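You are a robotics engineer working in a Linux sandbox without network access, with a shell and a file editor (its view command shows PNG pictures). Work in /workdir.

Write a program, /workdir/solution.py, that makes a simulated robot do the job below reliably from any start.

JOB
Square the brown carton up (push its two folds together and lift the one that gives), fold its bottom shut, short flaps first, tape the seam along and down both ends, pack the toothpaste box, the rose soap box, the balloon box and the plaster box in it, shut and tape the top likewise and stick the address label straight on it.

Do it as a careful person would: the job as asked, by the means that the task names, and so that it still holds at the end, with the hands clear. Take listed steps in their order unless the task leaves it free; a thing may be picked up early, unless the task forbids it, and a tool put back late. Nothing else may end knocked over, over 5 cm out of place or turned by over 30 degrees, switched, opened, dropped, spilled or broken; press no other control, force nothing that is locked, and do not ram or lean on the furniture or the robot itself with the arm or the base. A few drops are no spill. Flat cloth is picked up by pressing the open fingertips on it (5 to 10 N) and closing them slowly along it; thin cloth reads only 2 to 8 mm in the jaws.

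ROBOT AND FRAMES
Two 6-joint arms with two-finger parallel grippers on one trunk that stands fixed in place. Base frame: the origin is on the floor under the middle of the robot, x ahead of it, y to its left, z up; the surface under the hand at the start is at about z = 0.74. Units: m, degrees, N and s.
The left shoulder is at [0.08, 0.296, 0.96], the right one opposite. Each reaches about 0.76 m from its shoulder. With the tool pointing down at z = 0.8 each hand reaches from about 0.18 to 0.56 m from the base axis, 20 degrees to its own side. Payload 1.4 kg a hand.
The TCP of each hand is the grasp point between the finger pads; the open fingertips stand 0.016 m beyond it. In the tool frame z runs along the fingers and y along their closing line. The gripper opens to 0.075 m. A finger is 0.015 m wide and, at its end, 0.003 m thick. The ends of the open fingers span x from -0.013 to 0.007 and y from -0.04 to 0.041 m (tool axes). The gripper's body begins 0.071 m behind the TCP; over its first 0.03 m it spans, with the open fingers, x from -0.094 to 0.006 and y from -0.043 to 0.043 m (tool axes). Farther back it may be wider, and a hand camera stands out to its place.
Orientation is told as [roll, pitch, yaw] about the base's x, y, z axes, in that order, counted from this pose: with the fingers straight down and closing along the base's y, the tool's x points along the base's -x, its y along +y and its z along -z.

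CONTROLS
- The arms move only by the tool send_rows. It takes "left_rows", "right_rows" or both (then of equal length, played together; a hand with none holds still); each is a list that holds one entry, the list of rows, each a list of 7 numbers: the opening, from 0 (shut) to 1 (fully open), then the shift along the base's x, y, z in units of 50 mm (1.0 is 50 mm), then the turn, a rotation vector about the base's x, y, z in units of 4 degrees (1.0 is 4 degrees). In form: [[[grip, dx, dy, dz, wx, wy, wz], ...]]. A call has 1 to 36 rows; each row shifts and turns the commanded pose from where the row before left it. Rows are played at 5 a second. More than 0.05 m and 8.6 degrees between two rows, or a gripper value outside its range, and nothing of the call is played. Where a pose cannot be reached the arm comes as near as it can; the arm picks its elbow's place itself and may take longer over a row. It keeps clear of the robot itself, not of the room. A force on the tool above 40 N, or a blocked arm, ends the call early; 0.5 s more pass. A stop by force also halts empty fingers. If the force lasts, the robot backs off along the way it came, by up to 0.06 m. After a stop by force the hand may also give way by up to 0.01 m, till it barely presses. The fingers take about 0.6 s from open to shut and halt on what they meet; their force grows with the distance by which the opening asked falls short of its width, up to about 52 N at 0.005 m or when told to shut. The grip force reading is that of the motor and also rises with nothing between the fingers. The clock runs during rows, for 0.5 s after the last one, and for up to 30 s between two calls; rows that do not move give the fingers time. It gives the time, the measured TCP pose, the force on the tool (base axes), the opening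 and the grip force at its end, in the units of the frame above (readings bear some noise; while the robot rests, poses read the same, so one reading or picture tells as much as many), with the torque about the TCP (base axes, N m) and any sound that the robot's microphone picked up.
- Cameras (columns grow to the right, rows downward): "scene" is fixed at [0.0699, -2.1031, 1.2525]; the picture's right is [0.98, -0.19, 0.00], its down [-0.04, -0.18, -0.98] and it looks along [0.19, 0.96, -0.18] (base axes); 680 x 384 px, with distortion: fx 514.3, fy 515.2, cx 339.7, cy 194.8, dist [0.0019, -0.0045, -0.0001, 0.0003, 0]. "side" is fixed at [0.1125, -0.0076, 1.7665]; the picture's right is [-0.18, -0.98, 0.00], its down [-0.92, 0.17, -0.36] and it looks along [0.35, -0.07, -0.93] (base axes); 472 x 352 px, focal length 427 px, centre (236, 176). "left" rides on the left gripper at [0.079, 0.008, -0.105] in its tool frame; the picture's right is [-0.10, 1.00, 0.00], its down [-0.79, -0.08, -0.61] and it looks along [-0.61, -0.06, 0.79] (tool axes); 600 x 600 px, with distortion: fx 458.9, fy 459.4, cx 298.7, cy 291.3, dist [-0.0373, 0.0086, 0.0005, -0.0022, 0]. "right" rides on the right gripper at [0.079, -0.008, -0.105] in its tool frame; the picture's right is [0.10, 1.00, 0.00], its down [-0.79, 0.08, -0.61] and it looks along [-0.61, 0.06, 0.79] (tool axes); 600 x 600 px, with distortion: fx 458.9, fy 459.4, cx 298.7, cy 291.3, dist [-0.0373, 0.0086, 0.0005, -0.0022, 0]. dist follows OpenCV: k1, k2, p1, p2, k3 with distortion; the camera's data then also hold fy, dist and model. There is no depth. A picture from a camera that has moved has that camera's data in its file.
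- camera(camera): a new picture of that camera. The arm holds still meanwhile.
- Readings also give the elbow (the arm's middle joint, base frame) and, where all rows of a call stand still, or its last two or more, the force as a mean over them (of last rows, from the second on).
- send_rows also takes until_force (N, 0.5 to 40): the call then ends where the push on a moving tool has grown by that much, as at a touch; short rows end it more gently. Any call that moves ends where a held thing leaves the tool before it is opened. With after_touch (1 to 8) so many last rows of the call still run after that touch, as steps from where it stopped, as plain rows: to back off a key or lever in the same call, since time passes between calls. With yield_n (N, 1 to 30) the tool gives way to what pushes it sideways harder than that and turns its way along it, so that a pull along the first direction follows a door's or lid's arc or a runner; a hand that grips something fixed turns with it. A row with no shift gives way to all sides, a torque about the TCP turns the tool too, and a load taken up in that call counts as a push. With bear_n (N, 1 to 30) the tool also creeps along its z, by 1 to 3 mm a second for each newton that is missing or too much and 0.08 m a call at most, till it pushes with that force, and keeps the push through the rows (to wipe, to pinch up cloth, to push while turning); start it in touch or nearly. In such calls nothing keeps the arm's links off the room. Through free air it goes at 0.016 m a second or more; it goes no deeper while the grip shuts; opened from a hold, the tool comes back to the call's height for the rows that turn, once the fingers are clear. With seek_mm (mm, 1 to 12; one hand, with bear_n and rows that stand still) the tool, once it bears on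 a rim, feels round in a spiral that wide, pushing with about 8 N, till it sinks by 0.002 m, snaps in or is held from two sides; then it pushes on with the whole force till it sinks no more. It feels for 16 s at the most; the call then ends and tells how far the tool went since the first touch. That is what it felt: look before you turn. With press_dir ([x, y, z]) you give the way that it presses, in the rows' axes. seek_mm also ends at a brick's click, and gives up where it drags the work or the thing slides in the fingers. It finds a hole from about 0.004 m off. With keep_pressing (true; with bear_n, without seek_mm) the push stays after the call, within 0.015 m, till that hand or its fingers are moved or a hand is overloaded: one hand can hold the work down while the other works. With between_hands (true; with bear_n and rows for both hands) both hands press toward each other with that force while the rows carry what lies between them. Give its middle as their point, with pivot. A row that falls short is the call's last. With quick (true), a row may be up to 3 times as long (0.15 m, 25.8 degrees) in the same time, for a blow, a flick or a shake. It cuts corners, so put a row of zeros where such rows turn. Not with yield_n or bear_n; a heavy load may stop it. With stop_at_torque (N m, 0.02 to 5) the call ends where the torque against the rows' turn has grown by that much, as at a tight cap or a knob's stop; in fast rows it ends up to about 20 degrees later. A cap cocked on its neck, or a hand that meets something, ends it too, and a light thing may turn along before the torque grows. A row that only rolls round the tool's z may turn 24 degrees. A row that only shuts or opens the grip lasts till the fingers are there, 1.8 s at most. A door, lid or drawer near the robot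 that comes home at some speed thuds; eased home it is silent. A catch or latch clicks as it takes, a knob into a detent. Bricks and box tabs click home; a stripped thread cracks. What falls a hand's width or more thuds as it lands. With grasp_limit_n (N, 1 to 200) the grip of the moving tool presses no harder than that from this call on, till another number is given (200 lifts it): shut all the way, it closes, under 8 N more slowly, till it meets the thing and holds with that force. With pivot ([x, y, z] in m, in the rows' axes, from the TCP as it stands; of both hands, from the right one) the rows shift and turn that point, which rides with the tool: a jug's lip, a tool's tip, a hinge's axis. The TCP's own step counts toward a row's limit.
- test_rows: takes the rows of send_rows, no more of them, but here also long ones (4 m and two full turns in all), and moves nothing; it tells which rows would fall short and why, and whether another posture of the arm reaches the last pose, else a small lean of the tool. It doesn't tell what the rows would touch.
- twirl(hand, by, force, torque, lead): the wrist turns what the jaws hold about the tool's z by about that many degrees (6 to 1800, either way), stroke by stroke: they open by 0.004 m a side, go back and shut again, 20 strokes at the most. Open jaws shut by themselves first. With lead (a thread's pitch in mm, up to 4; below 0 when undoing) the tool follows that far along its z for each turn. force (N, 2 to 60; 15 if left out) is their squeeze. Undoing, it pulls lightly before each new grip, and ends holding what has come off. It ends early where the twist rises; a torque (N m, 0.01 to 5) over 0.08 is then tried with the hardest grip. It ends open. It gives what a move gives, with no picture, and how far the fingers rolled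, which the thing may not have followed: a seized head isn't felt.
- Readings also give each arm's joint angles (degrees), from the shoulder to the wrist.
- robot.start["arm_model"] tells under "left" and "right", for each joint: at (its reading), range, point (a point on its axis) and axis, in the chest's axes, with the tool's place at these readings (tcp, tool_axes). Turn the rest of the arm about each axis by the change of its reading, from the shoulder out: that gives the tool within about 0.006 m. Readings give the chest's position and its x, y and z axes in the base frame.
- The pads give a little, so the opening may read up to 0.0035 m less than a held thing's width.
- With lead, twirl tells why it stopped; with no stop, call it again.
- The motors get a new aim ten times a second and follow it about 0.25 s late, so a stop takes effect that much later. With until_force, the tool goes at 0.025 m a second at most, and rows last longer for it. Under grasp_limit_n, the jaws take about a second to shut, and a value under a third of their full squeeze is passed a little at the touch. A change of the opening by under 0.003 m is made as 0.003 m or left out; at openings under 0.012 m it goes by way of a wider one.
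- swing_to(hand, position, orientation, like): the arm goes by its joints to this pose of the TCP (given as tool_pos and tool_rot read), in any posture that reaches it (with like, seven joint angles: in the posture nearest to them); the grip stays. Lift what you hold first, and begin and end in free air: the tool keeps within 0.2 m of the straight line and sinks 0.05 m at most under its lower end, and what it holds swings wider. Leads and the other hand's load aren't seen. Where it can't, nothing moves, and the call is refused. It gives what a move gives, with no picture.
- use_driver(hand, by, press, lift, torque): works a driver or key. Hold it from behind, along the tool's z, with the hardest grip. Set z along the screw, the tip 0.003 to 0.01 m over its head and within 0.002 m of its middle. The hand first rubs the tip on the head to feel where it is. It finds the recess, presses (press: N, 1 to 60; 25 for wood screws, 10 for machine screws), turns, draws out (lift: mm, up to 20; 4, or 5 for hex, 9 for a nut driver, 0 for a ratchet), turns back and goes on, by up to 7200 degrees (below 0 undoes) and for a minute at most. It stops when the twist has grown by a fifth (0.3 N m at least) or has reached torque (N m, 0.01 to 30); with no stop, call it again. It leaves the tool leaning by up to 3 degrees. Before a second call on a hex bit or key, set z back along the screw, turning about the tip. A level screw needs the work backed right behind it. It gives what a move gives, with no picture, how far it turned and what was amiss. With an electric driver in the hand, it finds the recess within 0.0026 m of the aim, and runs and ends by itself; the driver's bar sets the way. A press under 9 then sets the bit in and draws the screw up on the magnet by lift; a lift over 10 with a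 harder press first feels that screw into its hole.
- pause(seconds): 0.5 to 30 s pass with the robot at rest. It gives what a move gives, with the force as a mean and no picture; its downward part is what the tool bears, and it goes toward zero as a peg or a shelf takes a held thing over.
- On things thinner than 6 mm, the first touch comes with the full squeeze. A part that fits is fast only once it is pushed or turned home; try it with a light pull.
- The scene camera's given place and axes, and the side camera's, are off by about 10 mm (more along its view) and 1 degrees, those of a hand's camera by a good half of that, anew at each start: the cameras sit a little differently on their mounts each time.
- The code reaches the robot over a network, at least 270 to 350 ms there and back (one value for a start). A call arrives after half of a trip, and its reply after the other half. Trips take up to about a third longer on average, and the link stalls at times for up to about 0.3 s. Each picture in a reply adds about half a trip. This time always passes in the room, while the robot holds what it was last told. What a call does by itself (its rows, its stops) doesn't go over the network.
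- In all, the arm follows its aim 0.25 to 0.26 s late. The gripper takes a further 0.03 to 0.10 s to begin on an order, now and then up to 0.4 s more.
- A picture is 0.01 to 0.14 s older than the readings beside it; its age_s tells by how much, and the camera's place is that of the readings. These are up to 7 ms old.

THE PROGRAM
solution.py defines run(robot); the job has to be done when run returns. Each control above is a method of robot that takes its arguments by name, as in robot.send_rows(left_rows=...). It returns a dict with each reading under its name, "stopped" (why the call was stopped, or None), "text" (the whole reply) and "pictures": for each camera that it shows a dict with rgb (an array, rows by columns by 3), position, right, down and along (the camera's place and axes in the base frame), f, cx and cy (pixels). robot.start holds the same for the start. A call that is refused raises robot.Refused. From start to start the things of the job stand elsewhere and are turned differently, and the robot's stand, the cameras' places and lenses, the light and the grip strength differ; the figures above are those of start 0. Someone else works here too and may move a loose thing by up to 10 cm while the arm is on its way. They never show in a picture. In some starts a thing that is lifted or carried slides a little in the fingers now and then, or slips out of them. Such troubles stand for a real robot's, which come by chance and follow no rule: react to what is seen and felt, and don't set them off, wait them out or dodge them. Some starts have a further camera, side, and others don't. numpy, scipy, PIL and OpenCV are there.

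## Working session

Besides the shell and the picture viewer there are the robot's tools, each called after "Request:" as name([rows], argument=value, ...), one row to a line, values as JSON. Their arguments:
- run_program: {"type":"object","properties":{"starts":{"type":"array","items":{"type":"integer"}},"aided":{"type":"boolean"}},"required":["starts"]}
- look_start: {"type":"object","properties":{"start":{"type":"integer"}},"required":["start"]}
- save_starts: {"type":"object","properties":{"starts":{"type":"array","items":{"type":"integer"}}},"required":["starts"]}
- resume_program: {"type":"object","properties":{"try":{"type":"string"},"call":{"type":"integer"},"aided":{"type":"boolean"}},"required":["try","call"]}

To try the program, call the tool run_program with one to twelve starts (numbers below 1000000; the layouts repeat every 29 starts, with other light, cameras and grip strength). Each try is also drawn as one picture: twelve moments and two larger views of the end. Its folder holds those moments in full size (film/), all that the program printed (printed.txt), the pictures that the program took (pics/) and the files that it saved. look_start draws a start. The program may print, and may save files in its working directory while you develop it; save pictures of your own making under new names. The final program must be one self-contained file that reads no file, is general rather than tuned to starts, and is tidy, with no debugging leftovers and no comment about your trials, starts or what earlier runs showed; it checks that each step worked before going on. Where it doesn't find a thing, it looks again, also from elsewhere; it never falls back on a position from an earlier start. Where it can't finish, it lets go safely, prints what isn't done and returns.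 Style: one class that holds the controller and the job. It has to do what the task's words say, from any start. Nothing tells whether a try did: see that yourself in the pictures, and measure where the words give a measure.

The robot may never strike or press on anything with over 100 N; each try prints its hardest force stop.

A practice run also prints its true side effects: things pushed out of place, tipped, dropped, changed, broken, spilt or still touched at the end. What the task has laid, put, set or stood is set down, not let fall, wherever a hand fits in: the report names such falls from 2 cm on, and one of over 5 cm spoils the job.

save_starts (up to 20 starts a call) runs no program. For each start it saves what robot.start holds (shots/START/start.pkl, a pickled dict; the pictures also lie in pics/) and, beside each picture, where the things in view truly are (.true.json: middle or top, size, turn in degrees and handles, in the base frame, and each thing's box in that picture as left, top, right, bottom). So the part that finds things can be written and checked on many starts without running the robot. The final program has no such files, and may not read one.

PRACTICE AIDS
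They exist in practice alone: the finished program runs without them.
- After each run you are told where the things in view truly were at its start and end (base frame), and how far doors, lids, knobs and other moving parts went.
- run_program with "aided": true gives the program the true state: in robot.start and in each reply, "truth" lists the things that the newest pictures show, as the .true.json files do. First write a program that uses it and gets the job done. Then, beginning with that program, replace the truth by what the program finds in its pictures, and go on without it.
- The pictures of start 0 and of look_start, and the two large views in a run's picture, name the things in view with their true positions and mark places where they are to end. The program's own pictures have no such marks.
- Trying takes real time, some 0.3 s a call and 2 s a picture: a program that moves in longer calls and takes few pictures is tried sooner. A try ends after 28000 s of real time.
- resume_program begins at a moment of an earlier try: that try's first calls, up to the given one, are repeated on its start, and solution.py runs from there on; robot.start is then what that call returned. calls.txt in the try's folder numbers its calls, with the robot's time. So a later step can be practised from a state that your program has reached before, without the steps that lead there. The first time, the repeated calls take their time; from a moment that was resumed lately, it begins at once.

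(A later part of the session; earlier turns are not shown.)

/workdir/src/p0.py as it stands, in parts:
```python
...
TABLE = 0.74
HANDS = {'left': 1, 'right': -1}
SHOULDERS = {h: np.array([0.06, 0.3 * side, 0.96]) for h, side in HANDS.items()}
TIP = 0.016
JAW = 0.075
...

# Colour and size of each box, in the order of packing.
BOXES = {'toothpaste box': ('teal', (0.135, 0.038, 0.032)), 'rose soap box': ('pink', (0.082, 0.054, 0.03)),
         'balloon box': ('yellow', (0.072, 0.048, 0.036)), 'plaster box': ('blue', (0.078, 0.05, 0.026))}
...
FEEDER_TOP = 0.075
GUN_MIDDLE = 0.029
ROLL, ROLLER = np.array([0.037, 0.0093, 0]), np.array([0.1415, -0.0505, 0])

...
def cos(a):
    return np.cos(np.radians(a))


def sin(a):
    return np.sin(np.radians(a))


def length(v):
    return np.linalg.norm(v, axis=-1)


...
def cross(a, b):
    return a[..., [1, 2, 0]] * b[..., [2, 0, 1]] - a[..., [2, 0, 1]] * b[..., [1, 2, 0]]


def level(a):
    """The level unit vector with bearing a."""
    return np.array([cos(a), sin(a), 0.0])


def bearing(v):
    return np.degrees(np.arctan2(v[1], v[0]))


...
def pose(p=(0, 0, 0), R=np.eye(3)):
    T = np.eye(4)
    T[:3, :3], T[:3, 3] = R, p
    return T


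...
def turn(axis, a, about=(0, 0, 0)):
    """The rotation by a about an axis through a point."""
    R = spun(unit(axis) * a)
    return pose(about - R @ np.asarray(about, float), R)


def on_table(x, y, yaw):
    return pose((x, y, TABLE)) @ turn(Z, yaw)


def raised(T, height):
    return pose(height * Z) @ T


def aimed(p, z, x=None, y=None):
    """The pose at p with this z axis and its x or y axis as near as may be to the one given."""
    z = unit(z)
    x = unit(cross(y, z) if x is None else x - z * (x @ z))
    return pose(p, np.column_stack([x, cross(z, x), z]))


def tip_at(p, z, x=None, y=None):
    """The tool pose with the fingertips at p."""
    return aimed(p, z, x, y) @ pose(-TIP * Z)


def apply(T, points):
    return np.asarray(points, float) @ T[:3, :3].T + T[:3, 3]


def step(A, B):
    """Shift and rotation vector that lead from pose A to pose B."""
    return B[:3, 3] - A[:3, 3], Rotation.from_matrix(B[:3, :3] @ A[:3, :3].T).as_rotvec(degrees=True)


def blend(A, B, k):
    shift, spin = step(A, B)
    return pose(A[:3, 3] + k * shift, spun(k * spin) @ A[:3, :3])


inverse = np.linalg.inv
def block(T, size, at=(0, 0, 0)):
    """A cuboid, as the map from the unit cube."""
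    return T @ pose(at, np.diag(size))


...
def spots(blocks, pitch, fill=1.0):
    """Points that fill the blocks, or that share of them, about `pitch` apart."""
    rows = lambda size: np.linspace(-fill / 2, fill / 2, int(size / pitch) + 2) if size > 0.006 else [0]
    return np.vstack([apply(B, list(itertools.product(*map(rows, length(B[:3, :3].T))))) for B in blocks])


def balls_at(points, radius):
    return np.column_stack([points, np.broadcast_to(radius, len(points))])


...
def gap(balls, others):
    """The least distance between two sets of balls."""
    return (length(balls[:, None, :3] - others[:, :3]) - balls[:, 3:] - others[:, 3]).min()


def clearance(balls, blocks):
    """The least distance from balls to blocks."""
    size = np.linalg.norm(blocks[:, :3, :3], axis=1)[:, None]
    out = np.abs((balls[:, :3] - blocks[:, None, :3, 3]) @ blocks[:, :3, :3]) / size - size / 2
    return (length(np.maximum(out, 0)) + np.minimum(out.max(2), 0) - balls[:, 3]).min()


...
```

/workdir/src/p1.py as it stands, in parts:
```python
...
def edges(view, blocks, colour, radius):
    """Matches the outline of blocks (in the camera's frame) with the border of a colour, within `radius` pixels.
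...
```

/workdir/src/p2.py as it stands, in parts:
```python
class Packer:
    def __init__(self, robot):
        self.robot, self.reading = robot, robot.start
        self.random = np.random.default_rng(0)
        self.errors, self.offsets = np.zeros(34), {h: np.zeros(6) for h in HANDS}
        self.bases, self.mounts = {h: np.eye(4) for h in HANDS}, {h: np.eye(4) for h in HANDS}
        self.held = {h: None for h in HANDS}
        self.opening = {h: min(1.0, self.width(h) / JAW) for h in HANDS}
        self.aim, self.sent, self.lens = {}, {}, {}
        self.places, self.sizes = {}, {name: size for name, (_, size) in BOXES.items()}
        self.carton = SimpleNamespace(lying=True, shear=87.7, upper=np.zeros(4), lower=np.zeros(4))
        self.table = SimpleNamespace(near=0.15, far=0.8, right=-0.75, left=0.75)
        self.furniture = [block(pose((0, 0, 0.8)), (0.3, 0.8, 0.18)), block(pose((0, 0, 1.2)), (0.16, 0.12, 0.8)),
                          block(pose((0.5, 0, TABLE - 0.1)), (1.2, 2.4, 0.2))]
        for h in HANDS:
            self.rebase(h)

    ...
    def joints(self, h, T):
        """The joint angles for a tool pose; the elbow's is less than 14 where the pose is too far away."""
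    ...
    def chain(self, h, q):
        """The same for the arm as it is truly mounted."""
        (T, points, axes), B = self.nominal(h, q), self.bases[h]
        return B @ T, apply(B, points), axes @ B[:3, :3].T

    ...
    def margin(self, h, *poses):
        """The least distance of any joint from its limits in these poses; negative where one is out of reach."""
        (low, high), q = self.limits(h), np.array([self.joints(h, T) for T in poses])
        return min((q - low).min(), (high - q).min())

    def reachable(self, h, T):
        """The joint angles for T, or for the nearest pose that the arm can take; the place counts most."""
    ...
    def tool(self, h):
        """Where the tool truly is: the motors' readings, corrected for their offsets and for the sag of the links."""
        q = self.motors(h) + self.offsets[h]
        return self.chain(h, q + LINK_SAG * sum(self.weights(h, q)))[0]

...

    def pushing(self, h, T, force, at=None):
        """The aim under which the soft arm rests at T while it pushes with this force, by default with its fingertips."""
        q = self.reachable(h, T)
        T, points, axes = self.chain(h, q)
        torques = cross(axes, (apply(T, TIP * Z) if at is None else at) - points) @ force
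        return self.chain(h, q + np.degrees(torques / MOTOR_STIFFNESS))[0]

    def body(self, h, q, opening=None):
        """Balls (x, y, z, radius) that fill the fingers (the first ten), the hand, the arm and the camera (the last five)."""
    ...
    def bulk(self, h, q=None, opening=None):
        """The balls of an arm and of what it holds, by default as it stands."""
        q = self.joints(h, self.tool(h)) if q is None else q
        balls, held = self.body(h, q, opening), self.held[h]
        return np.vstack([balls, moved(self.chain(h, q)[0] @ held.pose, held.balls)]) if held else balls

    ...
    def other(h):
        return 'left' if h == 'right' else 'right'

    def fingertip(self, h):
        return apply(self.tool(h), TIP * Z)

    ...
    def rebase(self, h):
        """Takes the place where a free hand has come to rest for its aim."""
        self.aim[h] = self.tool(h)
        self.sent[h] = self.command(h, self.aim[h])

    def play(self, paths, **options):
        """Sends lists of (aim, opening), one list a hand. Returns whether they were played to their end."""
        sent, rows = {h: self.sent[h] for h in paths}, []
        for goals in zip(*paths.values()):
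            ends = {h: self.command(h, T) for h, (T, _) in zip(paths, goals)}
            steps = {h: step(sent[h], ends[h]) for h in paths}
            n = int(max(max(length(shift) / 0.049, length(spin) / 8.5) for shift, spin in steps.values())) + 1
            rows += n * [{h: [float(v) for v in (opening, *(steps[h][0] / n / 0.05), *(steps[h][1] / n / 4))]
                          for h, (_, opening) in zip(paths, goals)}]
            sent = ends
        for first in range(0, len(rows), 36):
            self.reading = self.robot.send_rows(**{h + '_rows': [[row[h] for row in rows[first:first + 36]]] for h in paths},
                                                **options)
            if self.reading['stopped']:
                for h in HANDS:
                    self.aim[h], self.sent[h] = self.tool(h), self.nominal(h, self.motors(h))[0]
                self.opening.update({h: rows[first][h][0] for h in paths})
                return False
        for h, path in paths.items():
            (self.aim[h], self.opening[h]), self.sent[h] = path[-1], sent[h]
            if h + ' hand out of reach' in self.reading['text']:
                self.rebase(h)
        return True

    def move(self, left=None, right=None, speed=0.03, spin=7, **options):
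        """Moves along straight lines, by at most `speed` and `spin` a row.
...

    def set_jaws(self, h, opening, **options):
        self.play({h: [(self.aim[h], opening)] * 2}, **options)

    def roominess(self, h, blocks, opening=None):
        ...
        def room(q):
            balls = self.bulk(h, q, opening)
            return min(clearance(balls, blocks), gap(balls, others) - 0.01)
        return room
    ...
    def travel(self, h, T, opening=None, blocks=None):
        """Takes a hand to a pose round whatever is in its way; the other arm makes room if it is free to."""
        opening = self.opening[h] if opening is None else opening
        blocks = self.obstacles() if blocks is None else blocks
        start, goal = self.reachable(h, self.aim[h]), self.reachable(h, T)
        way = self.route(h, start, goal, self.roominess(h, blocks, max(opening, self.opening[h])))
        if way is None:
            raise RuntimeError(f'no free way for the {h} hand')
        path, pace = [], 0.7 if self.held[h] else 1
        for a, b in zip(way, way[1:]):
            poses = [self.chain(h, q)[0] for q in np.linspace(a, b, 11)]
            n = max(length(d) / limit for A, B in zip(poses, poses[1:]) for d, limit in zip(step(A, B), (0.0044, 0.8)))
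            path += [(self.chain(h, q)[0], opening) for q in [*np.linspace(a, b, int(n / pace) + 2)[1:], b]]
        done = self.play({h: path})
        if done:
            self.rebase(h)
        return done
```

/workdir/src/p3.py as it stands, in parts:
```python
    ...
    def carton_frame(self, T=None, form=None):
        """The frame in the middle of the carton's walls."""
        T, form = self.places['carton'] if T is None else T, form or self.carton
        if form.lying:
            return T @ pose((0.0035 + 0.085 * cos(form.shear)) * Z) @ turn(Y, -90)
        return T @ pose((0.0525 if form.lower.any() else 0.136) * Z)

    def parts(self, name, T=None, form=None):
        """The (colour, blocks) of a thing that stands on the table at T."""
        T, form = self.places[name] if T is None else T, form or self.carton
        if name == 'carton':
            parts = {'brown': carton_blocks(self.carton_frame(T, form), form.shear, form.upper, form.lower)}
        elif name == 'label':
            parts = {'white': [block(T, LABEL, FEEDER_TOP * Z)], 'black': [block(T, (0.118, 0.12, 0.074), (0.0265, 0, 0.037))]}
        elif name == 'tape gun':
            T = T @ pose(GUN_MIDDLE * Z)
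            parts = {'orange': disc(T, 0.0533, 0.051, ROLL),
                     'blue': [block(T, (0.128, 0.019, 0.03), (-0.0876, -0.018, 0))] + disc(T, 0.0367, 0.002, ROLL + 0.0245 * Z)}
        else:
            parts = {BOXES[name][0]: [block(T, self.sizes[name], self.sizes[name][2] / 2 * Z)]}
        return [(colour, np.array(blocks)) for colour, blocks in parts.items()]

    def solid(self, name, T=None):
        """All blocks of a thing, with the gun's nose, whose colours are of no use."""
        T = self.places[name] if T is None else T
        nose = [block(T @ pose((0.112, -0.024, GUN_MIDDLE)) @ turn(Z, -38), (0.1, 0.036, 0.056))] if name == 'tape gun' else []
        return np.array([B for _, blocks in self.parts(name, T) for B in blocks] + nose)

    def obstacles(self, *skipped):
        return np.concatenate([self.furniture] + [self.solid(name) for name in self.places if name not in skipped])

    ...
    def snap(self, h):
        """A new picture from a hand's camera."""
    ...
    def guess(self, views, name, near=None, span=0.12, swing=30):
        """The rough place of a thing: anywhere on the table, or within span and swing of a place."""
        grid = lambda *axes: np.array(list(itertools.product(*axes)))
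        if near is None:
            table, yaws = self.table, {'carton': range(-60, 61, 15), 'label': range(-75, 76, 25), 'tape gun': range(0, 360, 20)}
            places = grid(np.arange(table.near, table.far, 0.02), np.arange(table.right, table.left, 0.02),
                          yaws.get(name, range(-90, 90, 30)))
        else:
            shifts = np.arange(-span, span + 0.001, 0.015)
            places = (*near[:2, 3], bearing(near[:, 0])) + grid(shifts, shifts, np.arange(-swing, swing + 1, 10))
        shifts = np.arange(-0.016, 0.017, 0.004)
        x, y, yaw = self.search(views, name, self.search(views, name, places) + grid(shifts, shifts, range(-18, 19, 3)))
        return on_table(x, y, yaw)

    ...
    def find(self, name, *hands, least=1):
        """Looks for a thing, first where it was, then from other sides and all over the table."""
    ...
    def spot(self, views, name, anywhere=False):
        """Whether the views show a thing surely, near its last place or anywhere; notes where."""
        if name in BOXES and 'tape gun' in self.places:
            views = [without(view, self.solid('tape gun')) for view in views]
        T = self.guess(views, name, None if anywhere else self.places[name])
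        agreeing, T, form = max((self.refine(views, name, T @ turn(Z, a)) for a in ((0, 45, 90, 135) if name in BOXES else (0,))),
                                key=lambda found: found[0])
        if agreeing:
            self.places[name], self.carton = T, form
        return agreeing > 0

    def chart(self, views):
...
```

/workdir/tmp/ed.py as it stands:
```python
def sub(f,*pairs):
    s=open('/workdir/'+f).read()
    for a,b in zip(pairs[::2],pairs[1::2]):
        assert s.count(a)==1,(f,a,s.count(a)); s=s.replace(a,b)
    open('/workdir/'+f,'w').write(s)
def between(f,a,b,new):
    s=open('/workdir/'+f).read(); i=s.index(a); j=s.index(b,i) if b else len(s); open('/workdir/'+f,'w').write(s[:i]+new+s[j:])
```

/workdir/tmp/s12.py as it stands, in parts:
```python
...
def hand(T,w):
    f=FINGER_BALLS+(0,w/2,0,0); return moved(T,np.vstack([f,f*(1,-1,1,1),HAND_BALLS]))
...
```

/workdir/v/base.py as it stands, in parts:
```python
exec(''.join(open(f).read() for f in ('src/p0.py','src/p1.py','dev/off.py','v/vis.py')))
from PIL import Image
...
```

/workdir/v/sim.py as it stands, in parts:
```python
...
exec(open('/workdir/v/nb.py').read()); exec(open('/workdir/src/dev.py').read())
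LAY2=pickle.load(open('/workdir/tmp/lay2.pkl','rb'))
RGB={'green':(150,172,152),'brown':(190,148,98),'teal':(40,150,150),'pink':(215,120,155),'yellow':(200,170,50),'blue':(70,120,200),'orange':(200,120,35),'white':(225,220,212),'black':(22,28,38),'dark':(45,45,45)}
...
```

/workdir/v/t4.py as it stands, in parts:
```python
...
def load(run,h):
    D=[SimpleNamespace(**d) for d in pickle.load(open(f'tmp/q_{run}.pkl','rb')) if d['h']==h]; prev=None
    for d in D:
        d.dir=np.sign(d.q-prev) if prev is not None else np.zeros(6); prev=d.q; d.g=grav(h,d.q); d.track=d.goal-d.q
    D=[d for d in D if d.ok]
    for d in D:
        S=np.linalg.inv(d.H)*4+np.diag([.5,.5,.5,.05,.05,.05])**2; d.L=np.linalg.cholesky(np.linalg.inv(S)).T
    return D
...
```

```bash
cd /workdir && python3 - <<'EOF'
exec(open('v/nb.py').read())
L2=pickle.load(open('tmp/lay2.pkl','rb'))
for k,g in {13:(.47,-.45,14),14:(.477,-.3,9),17:(.52,-.43,0),23:(.55,-.31,28),11:(.66,-.28,-4)}.items(): L2[k][0]['tape gun']=on_table(*g)
pickle.dump(L2,open('tmp/lay2.pkl','wb'))
exec(open('/workdir/tmp/ed.py').read())
sub('src/p0.py',"""GUN_MIDDLE = 0.029
ROLL, ROLLER = np.array([0.037, 0.0093, 0]), np.array([0.1415, -0.0505, 0])""",
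"""HANDLE, ROLL, ROLLER = np.array([[-0.0876, -0.018, 0.029], [0.037, 0.0093, 0.029], [0.1415, -0.0505, 0.029]])""",
"TIP = 0.016","DOWN = np.diag([-1.0, 1, -1, 1])\nTIP = 0.016",
"\n# Colour and size of each box","REST = np.array([-25, -25, 115, 45, 90, 0.0])\n\n# Colour and size of each box",
"def blend(A, B, k):","""def close_to(A, B, distance, angle):
    shift, spin = step(A, B)
    return length(shift) < distance and length(spin) < angle


def blend(A, B, k):""",
"def balls_at(","""def grid(*axes):
    return np.array(list(itertools.product(*axes)))


def balls_at(""","apply(B, list(itertools.product(*map(rows, length(B[:3, :3].T)))))","apply(B, grid(*map(rows, length(B[:3, :3].T))))")
sub('src/p3.py',"            T = T @ pose(GUN_MIDDLE * Z)\n","","(-0.0876, -0.018, 0))","HANDLE)","(0.112, -0.024, GUN_MIDDLE)","(0.112, -0.024, 0.029)",
"        grid = lambda *axes: np.array(list(itertools.product(*axes)))\n","",
"""        if agreeing:
            self.places[name], self.carton = T, form""","""        if agreeing:
            if name in BOXES and T[:, 0] @ self.places.get(name, T)[:, 0] < 0:
                T = T @ turn(Z, 180)
            self.places[name], self.carton = T, form""")
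sub('src/p2.py',"""block(pose((0, 0, 1.2)), (0.16, 0.12, 0.8)),
                          block(pose((0.5, 0, TABLE - 0.1)), (1.2, 2.4, 0.2))]""","""block(pose((0, 0, 1.2)), (0.16, 0.12, 0.8))]""",
"return min(clearance(balls, blocks), gap(balls, others) - 0.01)","return min(clearance(balls, blocks), gap(balls, others) - 0.01, (balls[:, 2] - balls[:, 3]).min() - TABLE)",
"""Returns whether they were played to their end.\"\"\"""","""Returns False where they end at a touch that was asked for.\"\"\"""",
"""                self.opening.update({h: rows[first][h][0] for h in paths})
                return False""","""                self.opening.update({h: rows[first][h][0] for h in paths})
                if 'as much as was asked' in self.reading['stopped']:
                    return False
                raise RuntimeError(self.reading['stopped'])""",
"""    def pushing(self, h, T, force, at=None):
        \"\"\"The aim under which the soft arm rests at T while it pushes with this force, by default with its fingertips.\"\"\"
        q = self.reachable(h, T)
        T, points, axes = self.chain(h, q)
        torques = cross(axes, (apply(T, TIP * Z) if at is None else at) - points) @ force
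""","""    def pushing(self, h, K, T, force=(0, 0, 0), at=TIP * Z):
        \"\"\"The aim under which the soft arm rests at T while it pushes with this force, both given in the frame K.\"\"\"
        q = self.reachable(h, K @ T)
        T, points, axes = self.chain(h, q)
        torques = cross(axes, apply(T, at) - points) @ K[:3, :3] @ force
""",
"""    def set_jaws(self, h, opening, **options):
        self.play({h: [(self.aim[h], opening)] * 2}, **options)
""","""    def go(self, h, goal, **options):
        return self.move(**{h: goal}, **options)

    def set_jaws(self, h, opening, **options):
        self.play({h: [(self.aim[h], opening)] * 2}, **options)

    def grip(self, h, width, force):
        \"\"\"Shuts the jaws. Returns whether there is something of about this width between them.\"\"\"
        self.set_jaws(h, 0, grasp_limit_n=force)
        return abs(self.width(h) - width + 0.001) < 0.003 + 0.08 * width

    def feel(self, h, T, force):
        \"\"\"Moves toward T till something stops the hand. Returns how far from T that is.\"\"\"
        for _ in range(5):
            before = self.fingertip(h)
            if self.go(h, T, speed=0.004, until_force=force) or length(self.fingertip(h) - before) < 0.002:
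                break
        return length(step(self.tool(h), T)[0])
""",
"; the other arm makes room if it is free to.",".",
"""        done = self.play({h: path})
        if done:
            self.rebase(h)
        return done
""","""        self.play({h: path})

    def retire(self, *hands):
        for h in hands:
            self.travel(h, self.chain(h, REST)[0])

    def bring(self, **goals):
        \"\"\"Takes hands to their (pose, opening) while neither is at work, so that each may make room for the other.\"\"\"
        for h, (T, opening) in goals.items():
            if gap(self.bulk(h, self.reachable(h, T), opening), self.bulk(self.other(h))) < 0.05:
                self.retire(self.other(h))
        for h, (T, opening) in goals.items():
            self.travel(h, T, opening)

    def ease(self, h, poses, blocks, opening=None):
        \"\"\"How well an arm can take these poses: its least room, or its joints' least margin at a millimetre a degree.\"\"\"
        least = self.margin(h, *poses) / 1000
        for T in poses:
            if least > -0.03:
                balls = self.body(h, self.joints(h, T), opening)
                least = min(least, clearance(balls, blocks), (balls[4:, 2] - balls[4:, 3]).min() - TABLE)
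        return least
""")
EOF
cat > src/p4.py <<'EOF'

    # ---------------------------------------------------------------- taking and putting

    def take(self, name, plan, width, force, weight):
        """Grips a thing and lifts it. plan() gives the hand, its pose in the thing's frame and its opening."""
        for _ in range(6):
            h, H, opening = plan()
            expected = self.places[name]
            self.bring(**{h: (raised(expected @ H, 0.06), opening)})
            if not self.spot([self.snap(h)], name):
                self.find(name, h, self.other(h))
            elif close_to(expected, self.places[name], 0.012, 8):
                T, balls = self.places[name] @ H, balls_at(spots(self.solid(name, np.eye(4)), 0.03, 0.9), 0.004)
                self.go(h, raised(T, 0.04))
                if self.feel(h, T, 10) < 0.008 and self.grip(h, width, force):
                    self.held[h] = SimpleNamespace(name=name, pose=inverse(self.tool(h)) @ self.places.pop(name),
                                                   width=self.width(h), weight=weight, balls=balls)
                    self.go(h, raised(T, 0.06), speed=0.015)
                    self.check_hold(h)
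                    return h
                self.set_jaws(h, opening)
                self.go(h, raised(T, 0.06))
        raise RuntimeError(f'the {name} cannot be gripped')

    def holds(self, h):
        return self.held[h] is not None and self.width(h) > 0.6 * self.held[h].width

    def check_hold(self, h):
        if not self.holds(h):
            raise RuntimeError(f'the {self.held[h].name} has slipped out')

    def put(self, h, T, above=0.06):
        """Sets what a hand holds down at T, coming straight from above, and lets go of it."""
        held = self.held[h]
        goal = T @ inverse(held.pose)
        self.bring(**{h: (raised(goal, above), 0)})
        self.check_hold(h)
        self.go(h, raised(goal, 0.02), speed=0.015)
        trim = pose(step(self.tool(h), raised(goal, 0.02))[0] * (0.7, 0.7, 1))
        self.feel(h, trim @ raised(goal, -0.002), 5)
        self.places[held.name], self.held[h] = T, None
        self.set_jaws(h, min(1.0, (held.width + 0.012) / JAW))
        self.go(h, raised(goal, above), speed=0.02)

    def box_grips(self, name):
        """Poses of a hand across a box's width, in the box's frame, upright ones first."""
        tip = max(0.007, self.sizes[name][2] - 0.019) * Z
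        return [turn(Z, way) @ pose(tip + off * X) @ turn(Y, lean) @ tip_at((0, 0, 0), -Z, x=X)
                for lean in sorted(range(-30, 46, 5), key=abs) for off in (0, -0.018, 0.018) for way in (0, 180)]

    def box_opening(self, name):
        return min(1.0, (self.sizes[name][1] + 0.022) / JAW)

    def pick_ease(self, h, name, H, opening, T=None):
        T = (self.places[name] if T is None else T) @ H
        return self.ease(h, [T, raised(T, 0.05)], self.obstacles(name), opening)

    def take_box(self, name, plan):
        return self.take(name, plan, self.sizes[name][1], 9, 0.5)

    @staticmethod
    def gun_grip(kind):
        """The hand on the gun's handle: for 'carrying' with its camera behind, for 'taping' turned the other way round."""
        tip = (-0.052, HANDLE[1], 0.006)
        return tip_at(tip, -Z, x=X) if kind == 'taping' else tip_at(tip, sin(30) * X - cos(30) * Z, x=-X)

    def take_gun(self, kind):
        """Takes the gun; where it lies the wrong way round for that grip, it is first turned with the other one."""
        ease = {k: self.pick_ease('right', 'tape gun', self.gun_grip(k), 0.65) for k in ('carrying', 'taping')}
        best = max(ease, key=ease.get)
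        if ease[kind] < 0.001 and best != kind:
            self.take_gun(best)
            self.put('right', self.parking)
        self.take('tape gun', lambda: ('right', self.gun_grip(kind), 0.65), 0.022, 200, 4.7)

    # ---------------------------------------------------------------- making room

    def choose_places(self):
        """Chooses where the carton is to lie for squaring, to stand for taping and to stand for packing."""
        near, fixed = self.table.near, self.obstacles('carton', 'tape gun', *BOXES)
        self.gun_home, self.bench = self.places['tape gun'], on_table(max(0.46, near + 0.11), -0.11, 10)
        self.packing = on_table(max(0.4, near + 0.075), -0.03, 0)

        def for_squaring(T):
            hands = self.squaring_hands(T)
            return min(0.02, clearance(balls_at(spots(self.solid('carton', T), 0.05), 0), fixed),
                       *(self.ease(h, poses, fixed, 0) for h, poses in hands.items())) - 0.05 * abs(T[0, 3] - 0.45) - 0.02 * abs(T[1, 3] + 0.05)
        self.squaring = max((on_table(x, y, 0) for x, y in grid(max(0.41, near + 0.09) + np.arange(0, 0.05, 0.02),
                                                                np.arange(-0.15, 0, 0.02))), key=for_squaring)
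        self.landing = max((self.packing @ on_table(*place) @ pose(-TABLE * Z) for place in
                            grid((0, 0.02, 0.04), (0, -0.03, -0.06), (0, 5, 10, 15, 20))),
                           key=lambda T: min(0.015, *(self.ease(h, poses, fixed, 1) for h, poses in self.landing_hands(T).items()))
                           - 0.0001 * bearing(T[:, 0]) - 0.02 * length(T[:3, 3] - self.packing[:3, 3]))

    def reserved(self):
        """Balls that fill the room which the carton and the hands will need close to the table."""
        flat = [blend(self.places['carton'], self.squaring, k) for k in (0, 0.5, 1)]
        floors = [block(T, (0.27, 0.41, 0.002)) for T in flat] + [block(self.squaring, (0.27, 0.26, 0.002), -0.05 * Y)]
        floors += [block(T, (0.2, 0.27, 0.002)) for T in (self.bench, self.packing, self.landing)]
        arms = [self.body(h, self.reachable(h, T), 0.9 * (k == 1 and h == 'left'))
                for k, hands in enumerate((self.squaring_hands(self.squaring), self.landing_hands(self.landing)))
                for h, poses in hands.items() for T in poses]
        balls = np.vstack([balls_at(spots(floors, 0.03) + 0.01 * Z, 0), *arms])
        return balls[balls[:, 2] - balls[:, 3] < TABLE + 0.09]

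    def support(self, points):
        """How far the points stay from the table's edges."""
        table = self.table
        return min((points[:, 0] - table.near).min(), (points[:, 1] - table.right).min(), (table.left - points[:, 1]).min())

    def free_places(self, name, places, balls, blocks):
        """The places for a thing, with the room that it has there, best first."""
        shape = self.solid(name, np.eye(4))
        points = spots(shape, 0.04)
        feet = points[points[:, 0] > -0.01] if name == 'tape gun' else 0.8 * points
        for T in (on_table(*place) for place in places):
            room = self.support(apply(T, feet)) + 0.005
            if room > 0 and (room := min(room, clearance(balls, T @ shape))) > 0:
                yield min(room, clearance(balls_at(apply(T, points), 0), blocks)), T

    def make_room(self):
        """Moves the gun and any box that is in the way of the work aside."""
        reserved, fixed = self.reserved(), self.obstacles('carton', 'tape gun', *BOXES)
        grips = [self.gun_grip(kind) for kind in ('carrying', 'taping')]
        places = [place for place in grid(np.arange(0.3, 0.66, 0.02), np.arange(-0.62, -0.3, 0.02), range(40, 111, 10))
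                  if self.margin('right', *(raised(on_table(*place) @ H, z) for H in grips for z in (0, 0.05))) > 3]
        rated = [(min(room, 0.03, 1.5 * self.ease('right', [T @ H for H in grips], fixed, 0.65)), T)
                 for room, T in self.free_places('tape gun', places, reserved, fixed)]
        if not rated:
            raise RuntimeError('there is no room to lay the tape gun aside')
        self.parking = max(rated, key=lambda entry: entry[0])[1]
        hands = [self.body('right', self.reachable('right', T), 0.65) for T in (self.parking @ grips[0], self.parking @ grips[1])]
        reserved = np.vstack([reserved, *hands, balls_at(spots(self.solid('tape gun', self.parking), 0.03), 0.005)])
        for name in BOXES:
            if clearance(reserved, self.solid(name)) < 0.01:
                self.stow(name, reserved)
        if not close_to(self.places['tape gun'], self.parking, 0.02, 8):
            self.take_gun('carrying')
            self.put('right', self.parking)

    def stow(self, name, reserved):
        """Sets a box down outside the reserved room, where it is easily taken again."""
        chosen = SimpleNamespace()

        def plan():
            start, opening, others = self.places[name], self.box_opening(name), self.obstacles(name)
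            h = 'right' if name == 'plaster box' else 'left'
            grips = sorted(self.box_grips(name), key=lambda H: -min(0.008, self.pick_ease(h, name, H, opening)))[:6]
            places = grid(np.arange(0.25, 0.7, 0.025), HANDS[h] * np.arange(0.1, 0.65, 0.025), range(0, 180, 30))
            options = sorted(((min(room, 0.03) - 0.02 * length(T[:3, 3] - start[:3, 3]), T)
                              for room, T in self.free_places(name, places, reserved, others) if room > 0.008), key=lambda e: -e[0])
            rated = [(min(0.012, self.ease(h, [T @ H, raised(T @ H, 0.05)], others, opening)) + 0.3 * room - 0.0003 * rank, H, T)
                     for room, P in options[:200] for T in (P, P @ turn(Z, 180)) for rank, H in enumerate(grips)]
            if not rated:
                raise RuntimeError(f'there is no room to set the {name} aside')
            _, H, chosen.place = max(rated, key=lambda entry: entry[0])
            return h, H, opening
        self.put(self.take_box(name, plan), chosen.place)
EOF
cat > src/p5.py <<'EOF'

    # ---------------------------------------------------------------- squaring the carton up

    def see_carton(self):
        return self.find('carton', 'right', 'left', least=2)

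    def slide_flat(self):
        """Slides the flat carton to its place, with both hands pressing on the flaps that point to the robot."""
        for _ in range(4):
            start = self.see_carton()
            if close_to(start, self.squaring, 0.018, 5):
                return
            way, blocks = [blend(start, self.squaring, k) for k in np.linspace(0, 1, 5)], self.obstacles('carton')
            hands = {h: max((pose((-0.075, HANDS[h] * y, 0.008)) @ turn(Z, yaw) @ turn(X, -HANDS[h] * roll) @ turn(Y, -pitch)
                             @ DOWN @ pose(-TIP * Z) for y, yaw, roll, pitch in grid((0.12, 0.08), (0, -25, 25), (0, 15, -15), (0, 15, 30))),
                            key=lambda H: min(0.015, self.ease(h, [T @ H for T in way[::2]], blocks, 0))) for h in HANDS}
            drag = step(start, self.squaring)[0]
            drag = 2.5 * drag / max(length(drag), 0.03)
            at = lambda h, T, force=0 * Z: self.pushing(h, np.eye(4), T @ hands[h], force)
            self.bring(**{h: (raised(at(h, start), 0.05), 0) for h in HANDS})
            for h in HANDS:
                self.feel(h, raised(at(h, start), -0.01), 4)
                hands[h] = raised(hands[h], self.tool(h)[2, 3] - (start @ hands[h])[2, 3])
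            self.move(**{h: [at(h, start, -6 * Z)] + [at(h, T, drag - 6 * Z) for T in way] + [at(h, way[-1], -6 * Z)] for h in HANDS},
                      speed=0.01, spin=3)
            self.move(**{h: raised(at(h, way[-1]), 0.06) for h in HANDS})
            self.places['carton'] = self.squaring
        raise RuntimeError('the flat carton does not slide')

    @staticmethod
    def at_fold(h, angle, slid=0.0, lift=0.0):
        """A shut hand at its fold when the short walls have risen by an angle; the frame is under the lower long wall."""
        if h == 'left':
            y, z, roll = 0.123 - (lift - 0.003) * cos(angle) / sin(angle) * (lift > 0), lift, -np.interp(angle, (72, 85, 108), (20, 32, 48))
        else:
            lean, depth = np.interp(angle, (0, 85, 108), (12, 18, 42)), np.interp(angle, (0, 45, 108, 150), (0.008, 0.015, 0.015, 0.004))
            y = -0.123 - 0.17 * cos(angle) - 0.0035 * sin(angle) - depth * sin(lean)
            z, roll = 0.002 + 0.17 * sin(angle) - depth * cos(lean), 14 - lean
        return pose((-0.01, y - slid, z)) @ turn(X, roll) @ turn(Y, -15) @ DOWN @ pose(-TIP * Z)

    @staticmethod
    def slide_for(O):
        """How far the carton is to slide to the right while it opens, to come within easy reach of the right hand."""
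        return max(0.05, O[1, 3] + 0.145)

    def squaring_hands(self, T):
        O = T @ pose(0.085 * Y)
        return {'left': [pose(0.012 * Y) @ O @ self.at_fold('left', 2), O @ self.at_fold('left', 108, self.slide_for(O), 0.03)],
                'right': [pose(-0.012 * Y) @ O @ self.at_fold('right', 2), O @ self.at_fold('right', 141, self.slide_for(O))]}

    def open_tube(self, strength):
        """Pushes the folds together, lifts the right one and takes it far past square, since the card springs back."""
        O, begin = self.places['carton'] @ pose(0.085 * sin(self.carton.shear) * Y), max(2.0, 90 - self.carton.shear)
        slide, floor = self.slide_for(O), dict.fromkeys(HANDS, 0.0)

        def at(h, angle, push=0.0, down=0.0, slid=0.0, lift=0.0, off=0.0):
            T = pose((0, HANDS[h] * off, floor[h])) @ self.at_fold(h, angle, slid * slide, lift)
            return self.pushing(h, O, T, (0, -HANDS[h] * push, -down))

        def rise(*angles):
            pushes = [strength * np.interp(a, (6, 20, 30, 45, 72), (18, 13, 9, 6, 3)) for a in angles]
            self.move([at('left', begin, push, 3.5) for push in pushes],
                      [at('right', a, push, 0.4 * push * sin(a)) for a, push in zip(angles, pushes)], speed=0.008, spin=3)
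        self.bring(**{h: (raised(at(h, begin, off=0.015), 0.06), 0) for h in HANDS})
        self.move(**{h: raised(at(h, begin, off=0.015), 0.015) for h in HANDS})
        for h in HANDS if begin < 8 else ['left']:
            self.feel(h, raised(at(h, begin, off=0.015), -0.012), 5)
            floor[h] = self.fingertip(h)[2] - TABLE
        self.move(**{h: [at(h, begin, off=0.005), at(h, begin, 8 * cos(begin))] for h in HANDS}, speed=0.008)
        rise(*[begin] + [a for a in (6, 12, 20, 30, 40) if a > begin])
        if begin < 40 and length(self.fingertip('left') - self.fingertip('right')) > 0.404:
            self.move(right=[at('right', a, 4) for a in (20, 6, begin)], speed=0.01)
            self.move(**{h: [at(h, begin, off=0.015), raised(at(h, begin, off=0.015), 0.06)] for h in HANDS})
            return
        rise(50, 60, 72)
        self.move(left=at('left', 72, 2, lift=0.03), speed=0.005)
        stages = ((75, 0.35), (85, 0.7), (95, 0.93), (108, 1))
        self.move([at('left', a, 2, 0, slid, 0.03) for a, slid in stages], [at('right', a, 2, 1, slid) for a, slid in stages],
                  speed=0.008, spin=3)
        away = at('left', 108, slid=1, lift=0.03)
        self.move(left=[pose(apply(O, (0, 0.055, 0.04)) - O[:3, 3]) @ away, pose(apply(O, (0, 0.13, 0.13)) - O[:3, 3]) @ away])
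        self.move(right=[at('right', a, 0, 2, 1) for a in (120, 132, 141)], speed=0.008, spin=3)
        self.move(right=[at('right', a, slid=1) for a in (120, 100, 80, 65)], speed=0.01)
        self.move(right=raised(at('right', 65, slid=1, off=0.02), 0.06))
        self.places['carton'], self.carton.shear = O @ pose(-(slide + 0.015) * Y), 10.0

    def square_up(self):
        for strength in (1.1, 1.4, 1.7, 1.7):
            if self.carton.shear > 80:
                self.slide_flat()
            self.open_tube(strength)
            self.see_carton()
            if self.carton.shear < 25:
                return
        raise RuntimeError('the carton does not open')

    def stand_up(self):
        """Takes the lying carton by its upper flap and tips it on end, drawing its far edge along the table."""
        start = self.see_carton()
        shear, edge = self.carton.shear, start @ pose(0.135 * X)

        def way(goal):
            poses = []
            for angle in (-1, 0, 5, 10, 20, 30, 40, 50, 60, 70, 80, 90):
                E = blend(edge, goal @ pose(-0.088 * X), np.clip((angle - 5) / 45, 0, 1))
                pitch = max(15, angle + 12)
                hinge = apply(turn(Y, max(angle, 0)), (-0.186, -0.02 - 0.085 * sin(shear), 0.004 + 0.17 * cos(shear)))
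                along = cos(pitch) * X - sin(pitch) * Z
                nip = hinge - 0.06 * (X if angle <= 0 else along) + (angle < 0) * np.array([-0.05, 0, 0.01])
                poses.append(E @ aimed(nip, cos(25) * along + sin(25) * Y, y=cross(Y, along)))
            return poses
        goal = max((self.bench @ pose((x, y, 0)) @ turn(Z, yaw) for x, y, yaw in grid((0, -0.02, -0.04), (0, 0.03, 0.06), (0, -10))
                    if self.bench[0, 3] + x > self.table.near + 0.095),
                   key=lambda T: min(4, self.margin('right', *way(T))) - 30 * length(T[:3, 3] - self.bench[:3, 3]))
        poses = way(goal)
        self.bring(right=(poses[0], 1))
        self.move(right=poses[1], speed=0.015)
        if not self.grip('right', 0.0035, 15):
            self.move(right=(poses[0], 1))
            raise RuntimeError('the flap of the lying carton was missed')
        self.move(right=poses[2:], speed=0.015, spin=5)
        self.set_jaws('right', 0.5)
        self.move(right=poses[-1] @ pose(-0.07 * Z))
        self.places['carton'], self.carton.lying = goal, False

    def flap(self, k, angle, radius, off=0.0):
        """For an upper flap, in the carton's frame: a point at a radius, `off` its outer face; its direction; that face's normal."""
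        out, (half, high) = level(90 * k), ((0.0865, 0.051), (0.1215, 0.047))[k % 2]
        along, normal = cos(angle) * Z - sin(angle) * out, cos(angle) * out + sin(angle) * Z
        return half * out + high * Z + radius * along + off * normal, along, normal

    def shift(self, goal, distance=0.012, angle=3):
        """Draws the standing carton to a place by its near flap, unless it stands there."""
        for _ in range(4):
            start = self.see_carton()
            if close_to(start, goal, distance, angle):
                return
            tip, along, _ = self.flap(2, self.carton.upper[2], 0.05)
            way, blocks = [self.carton_frame(blend(start, goal, k)) for k in (0, 0.33, 0.67, 1)], self.obstacles('carton')
            options = [(h, tip_at(tip + (0.085 * sin(self.carton.shear) + 0.02 * HANDS[h]) * Y, -cos(lean) * along - HANDS[h] * sin(lean) * Y,
                                  x=HANDS[h] * Y)) for h in ('right', 'left') for lean in (30, 40, 20, 50)]
            h, H = max(options, key=lambda option: min(0.008, self.ease(option[0], [K @ option[1] for K in way], blocks, 0.7)))
            self.bring(**{h: (way[0] @ H @ pose(-0.07 * Z), 0.7)})
            self.go(h, way[0] @ H, speed=0.015)
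            if self.grip(h, 0.0035, 15):
                self.go(h, [K @ H for K in way[1:]], speed=0.012, spin=3)
                self.places['carton'] = goal
            self.set_jaws(h, 0.6)
            self.go(h, self.aim[h] @ pose(-0.07 * Z))
        raise RuntimeError('the carton cannot be put in its place')
EOF
```

```text
(no output)
```

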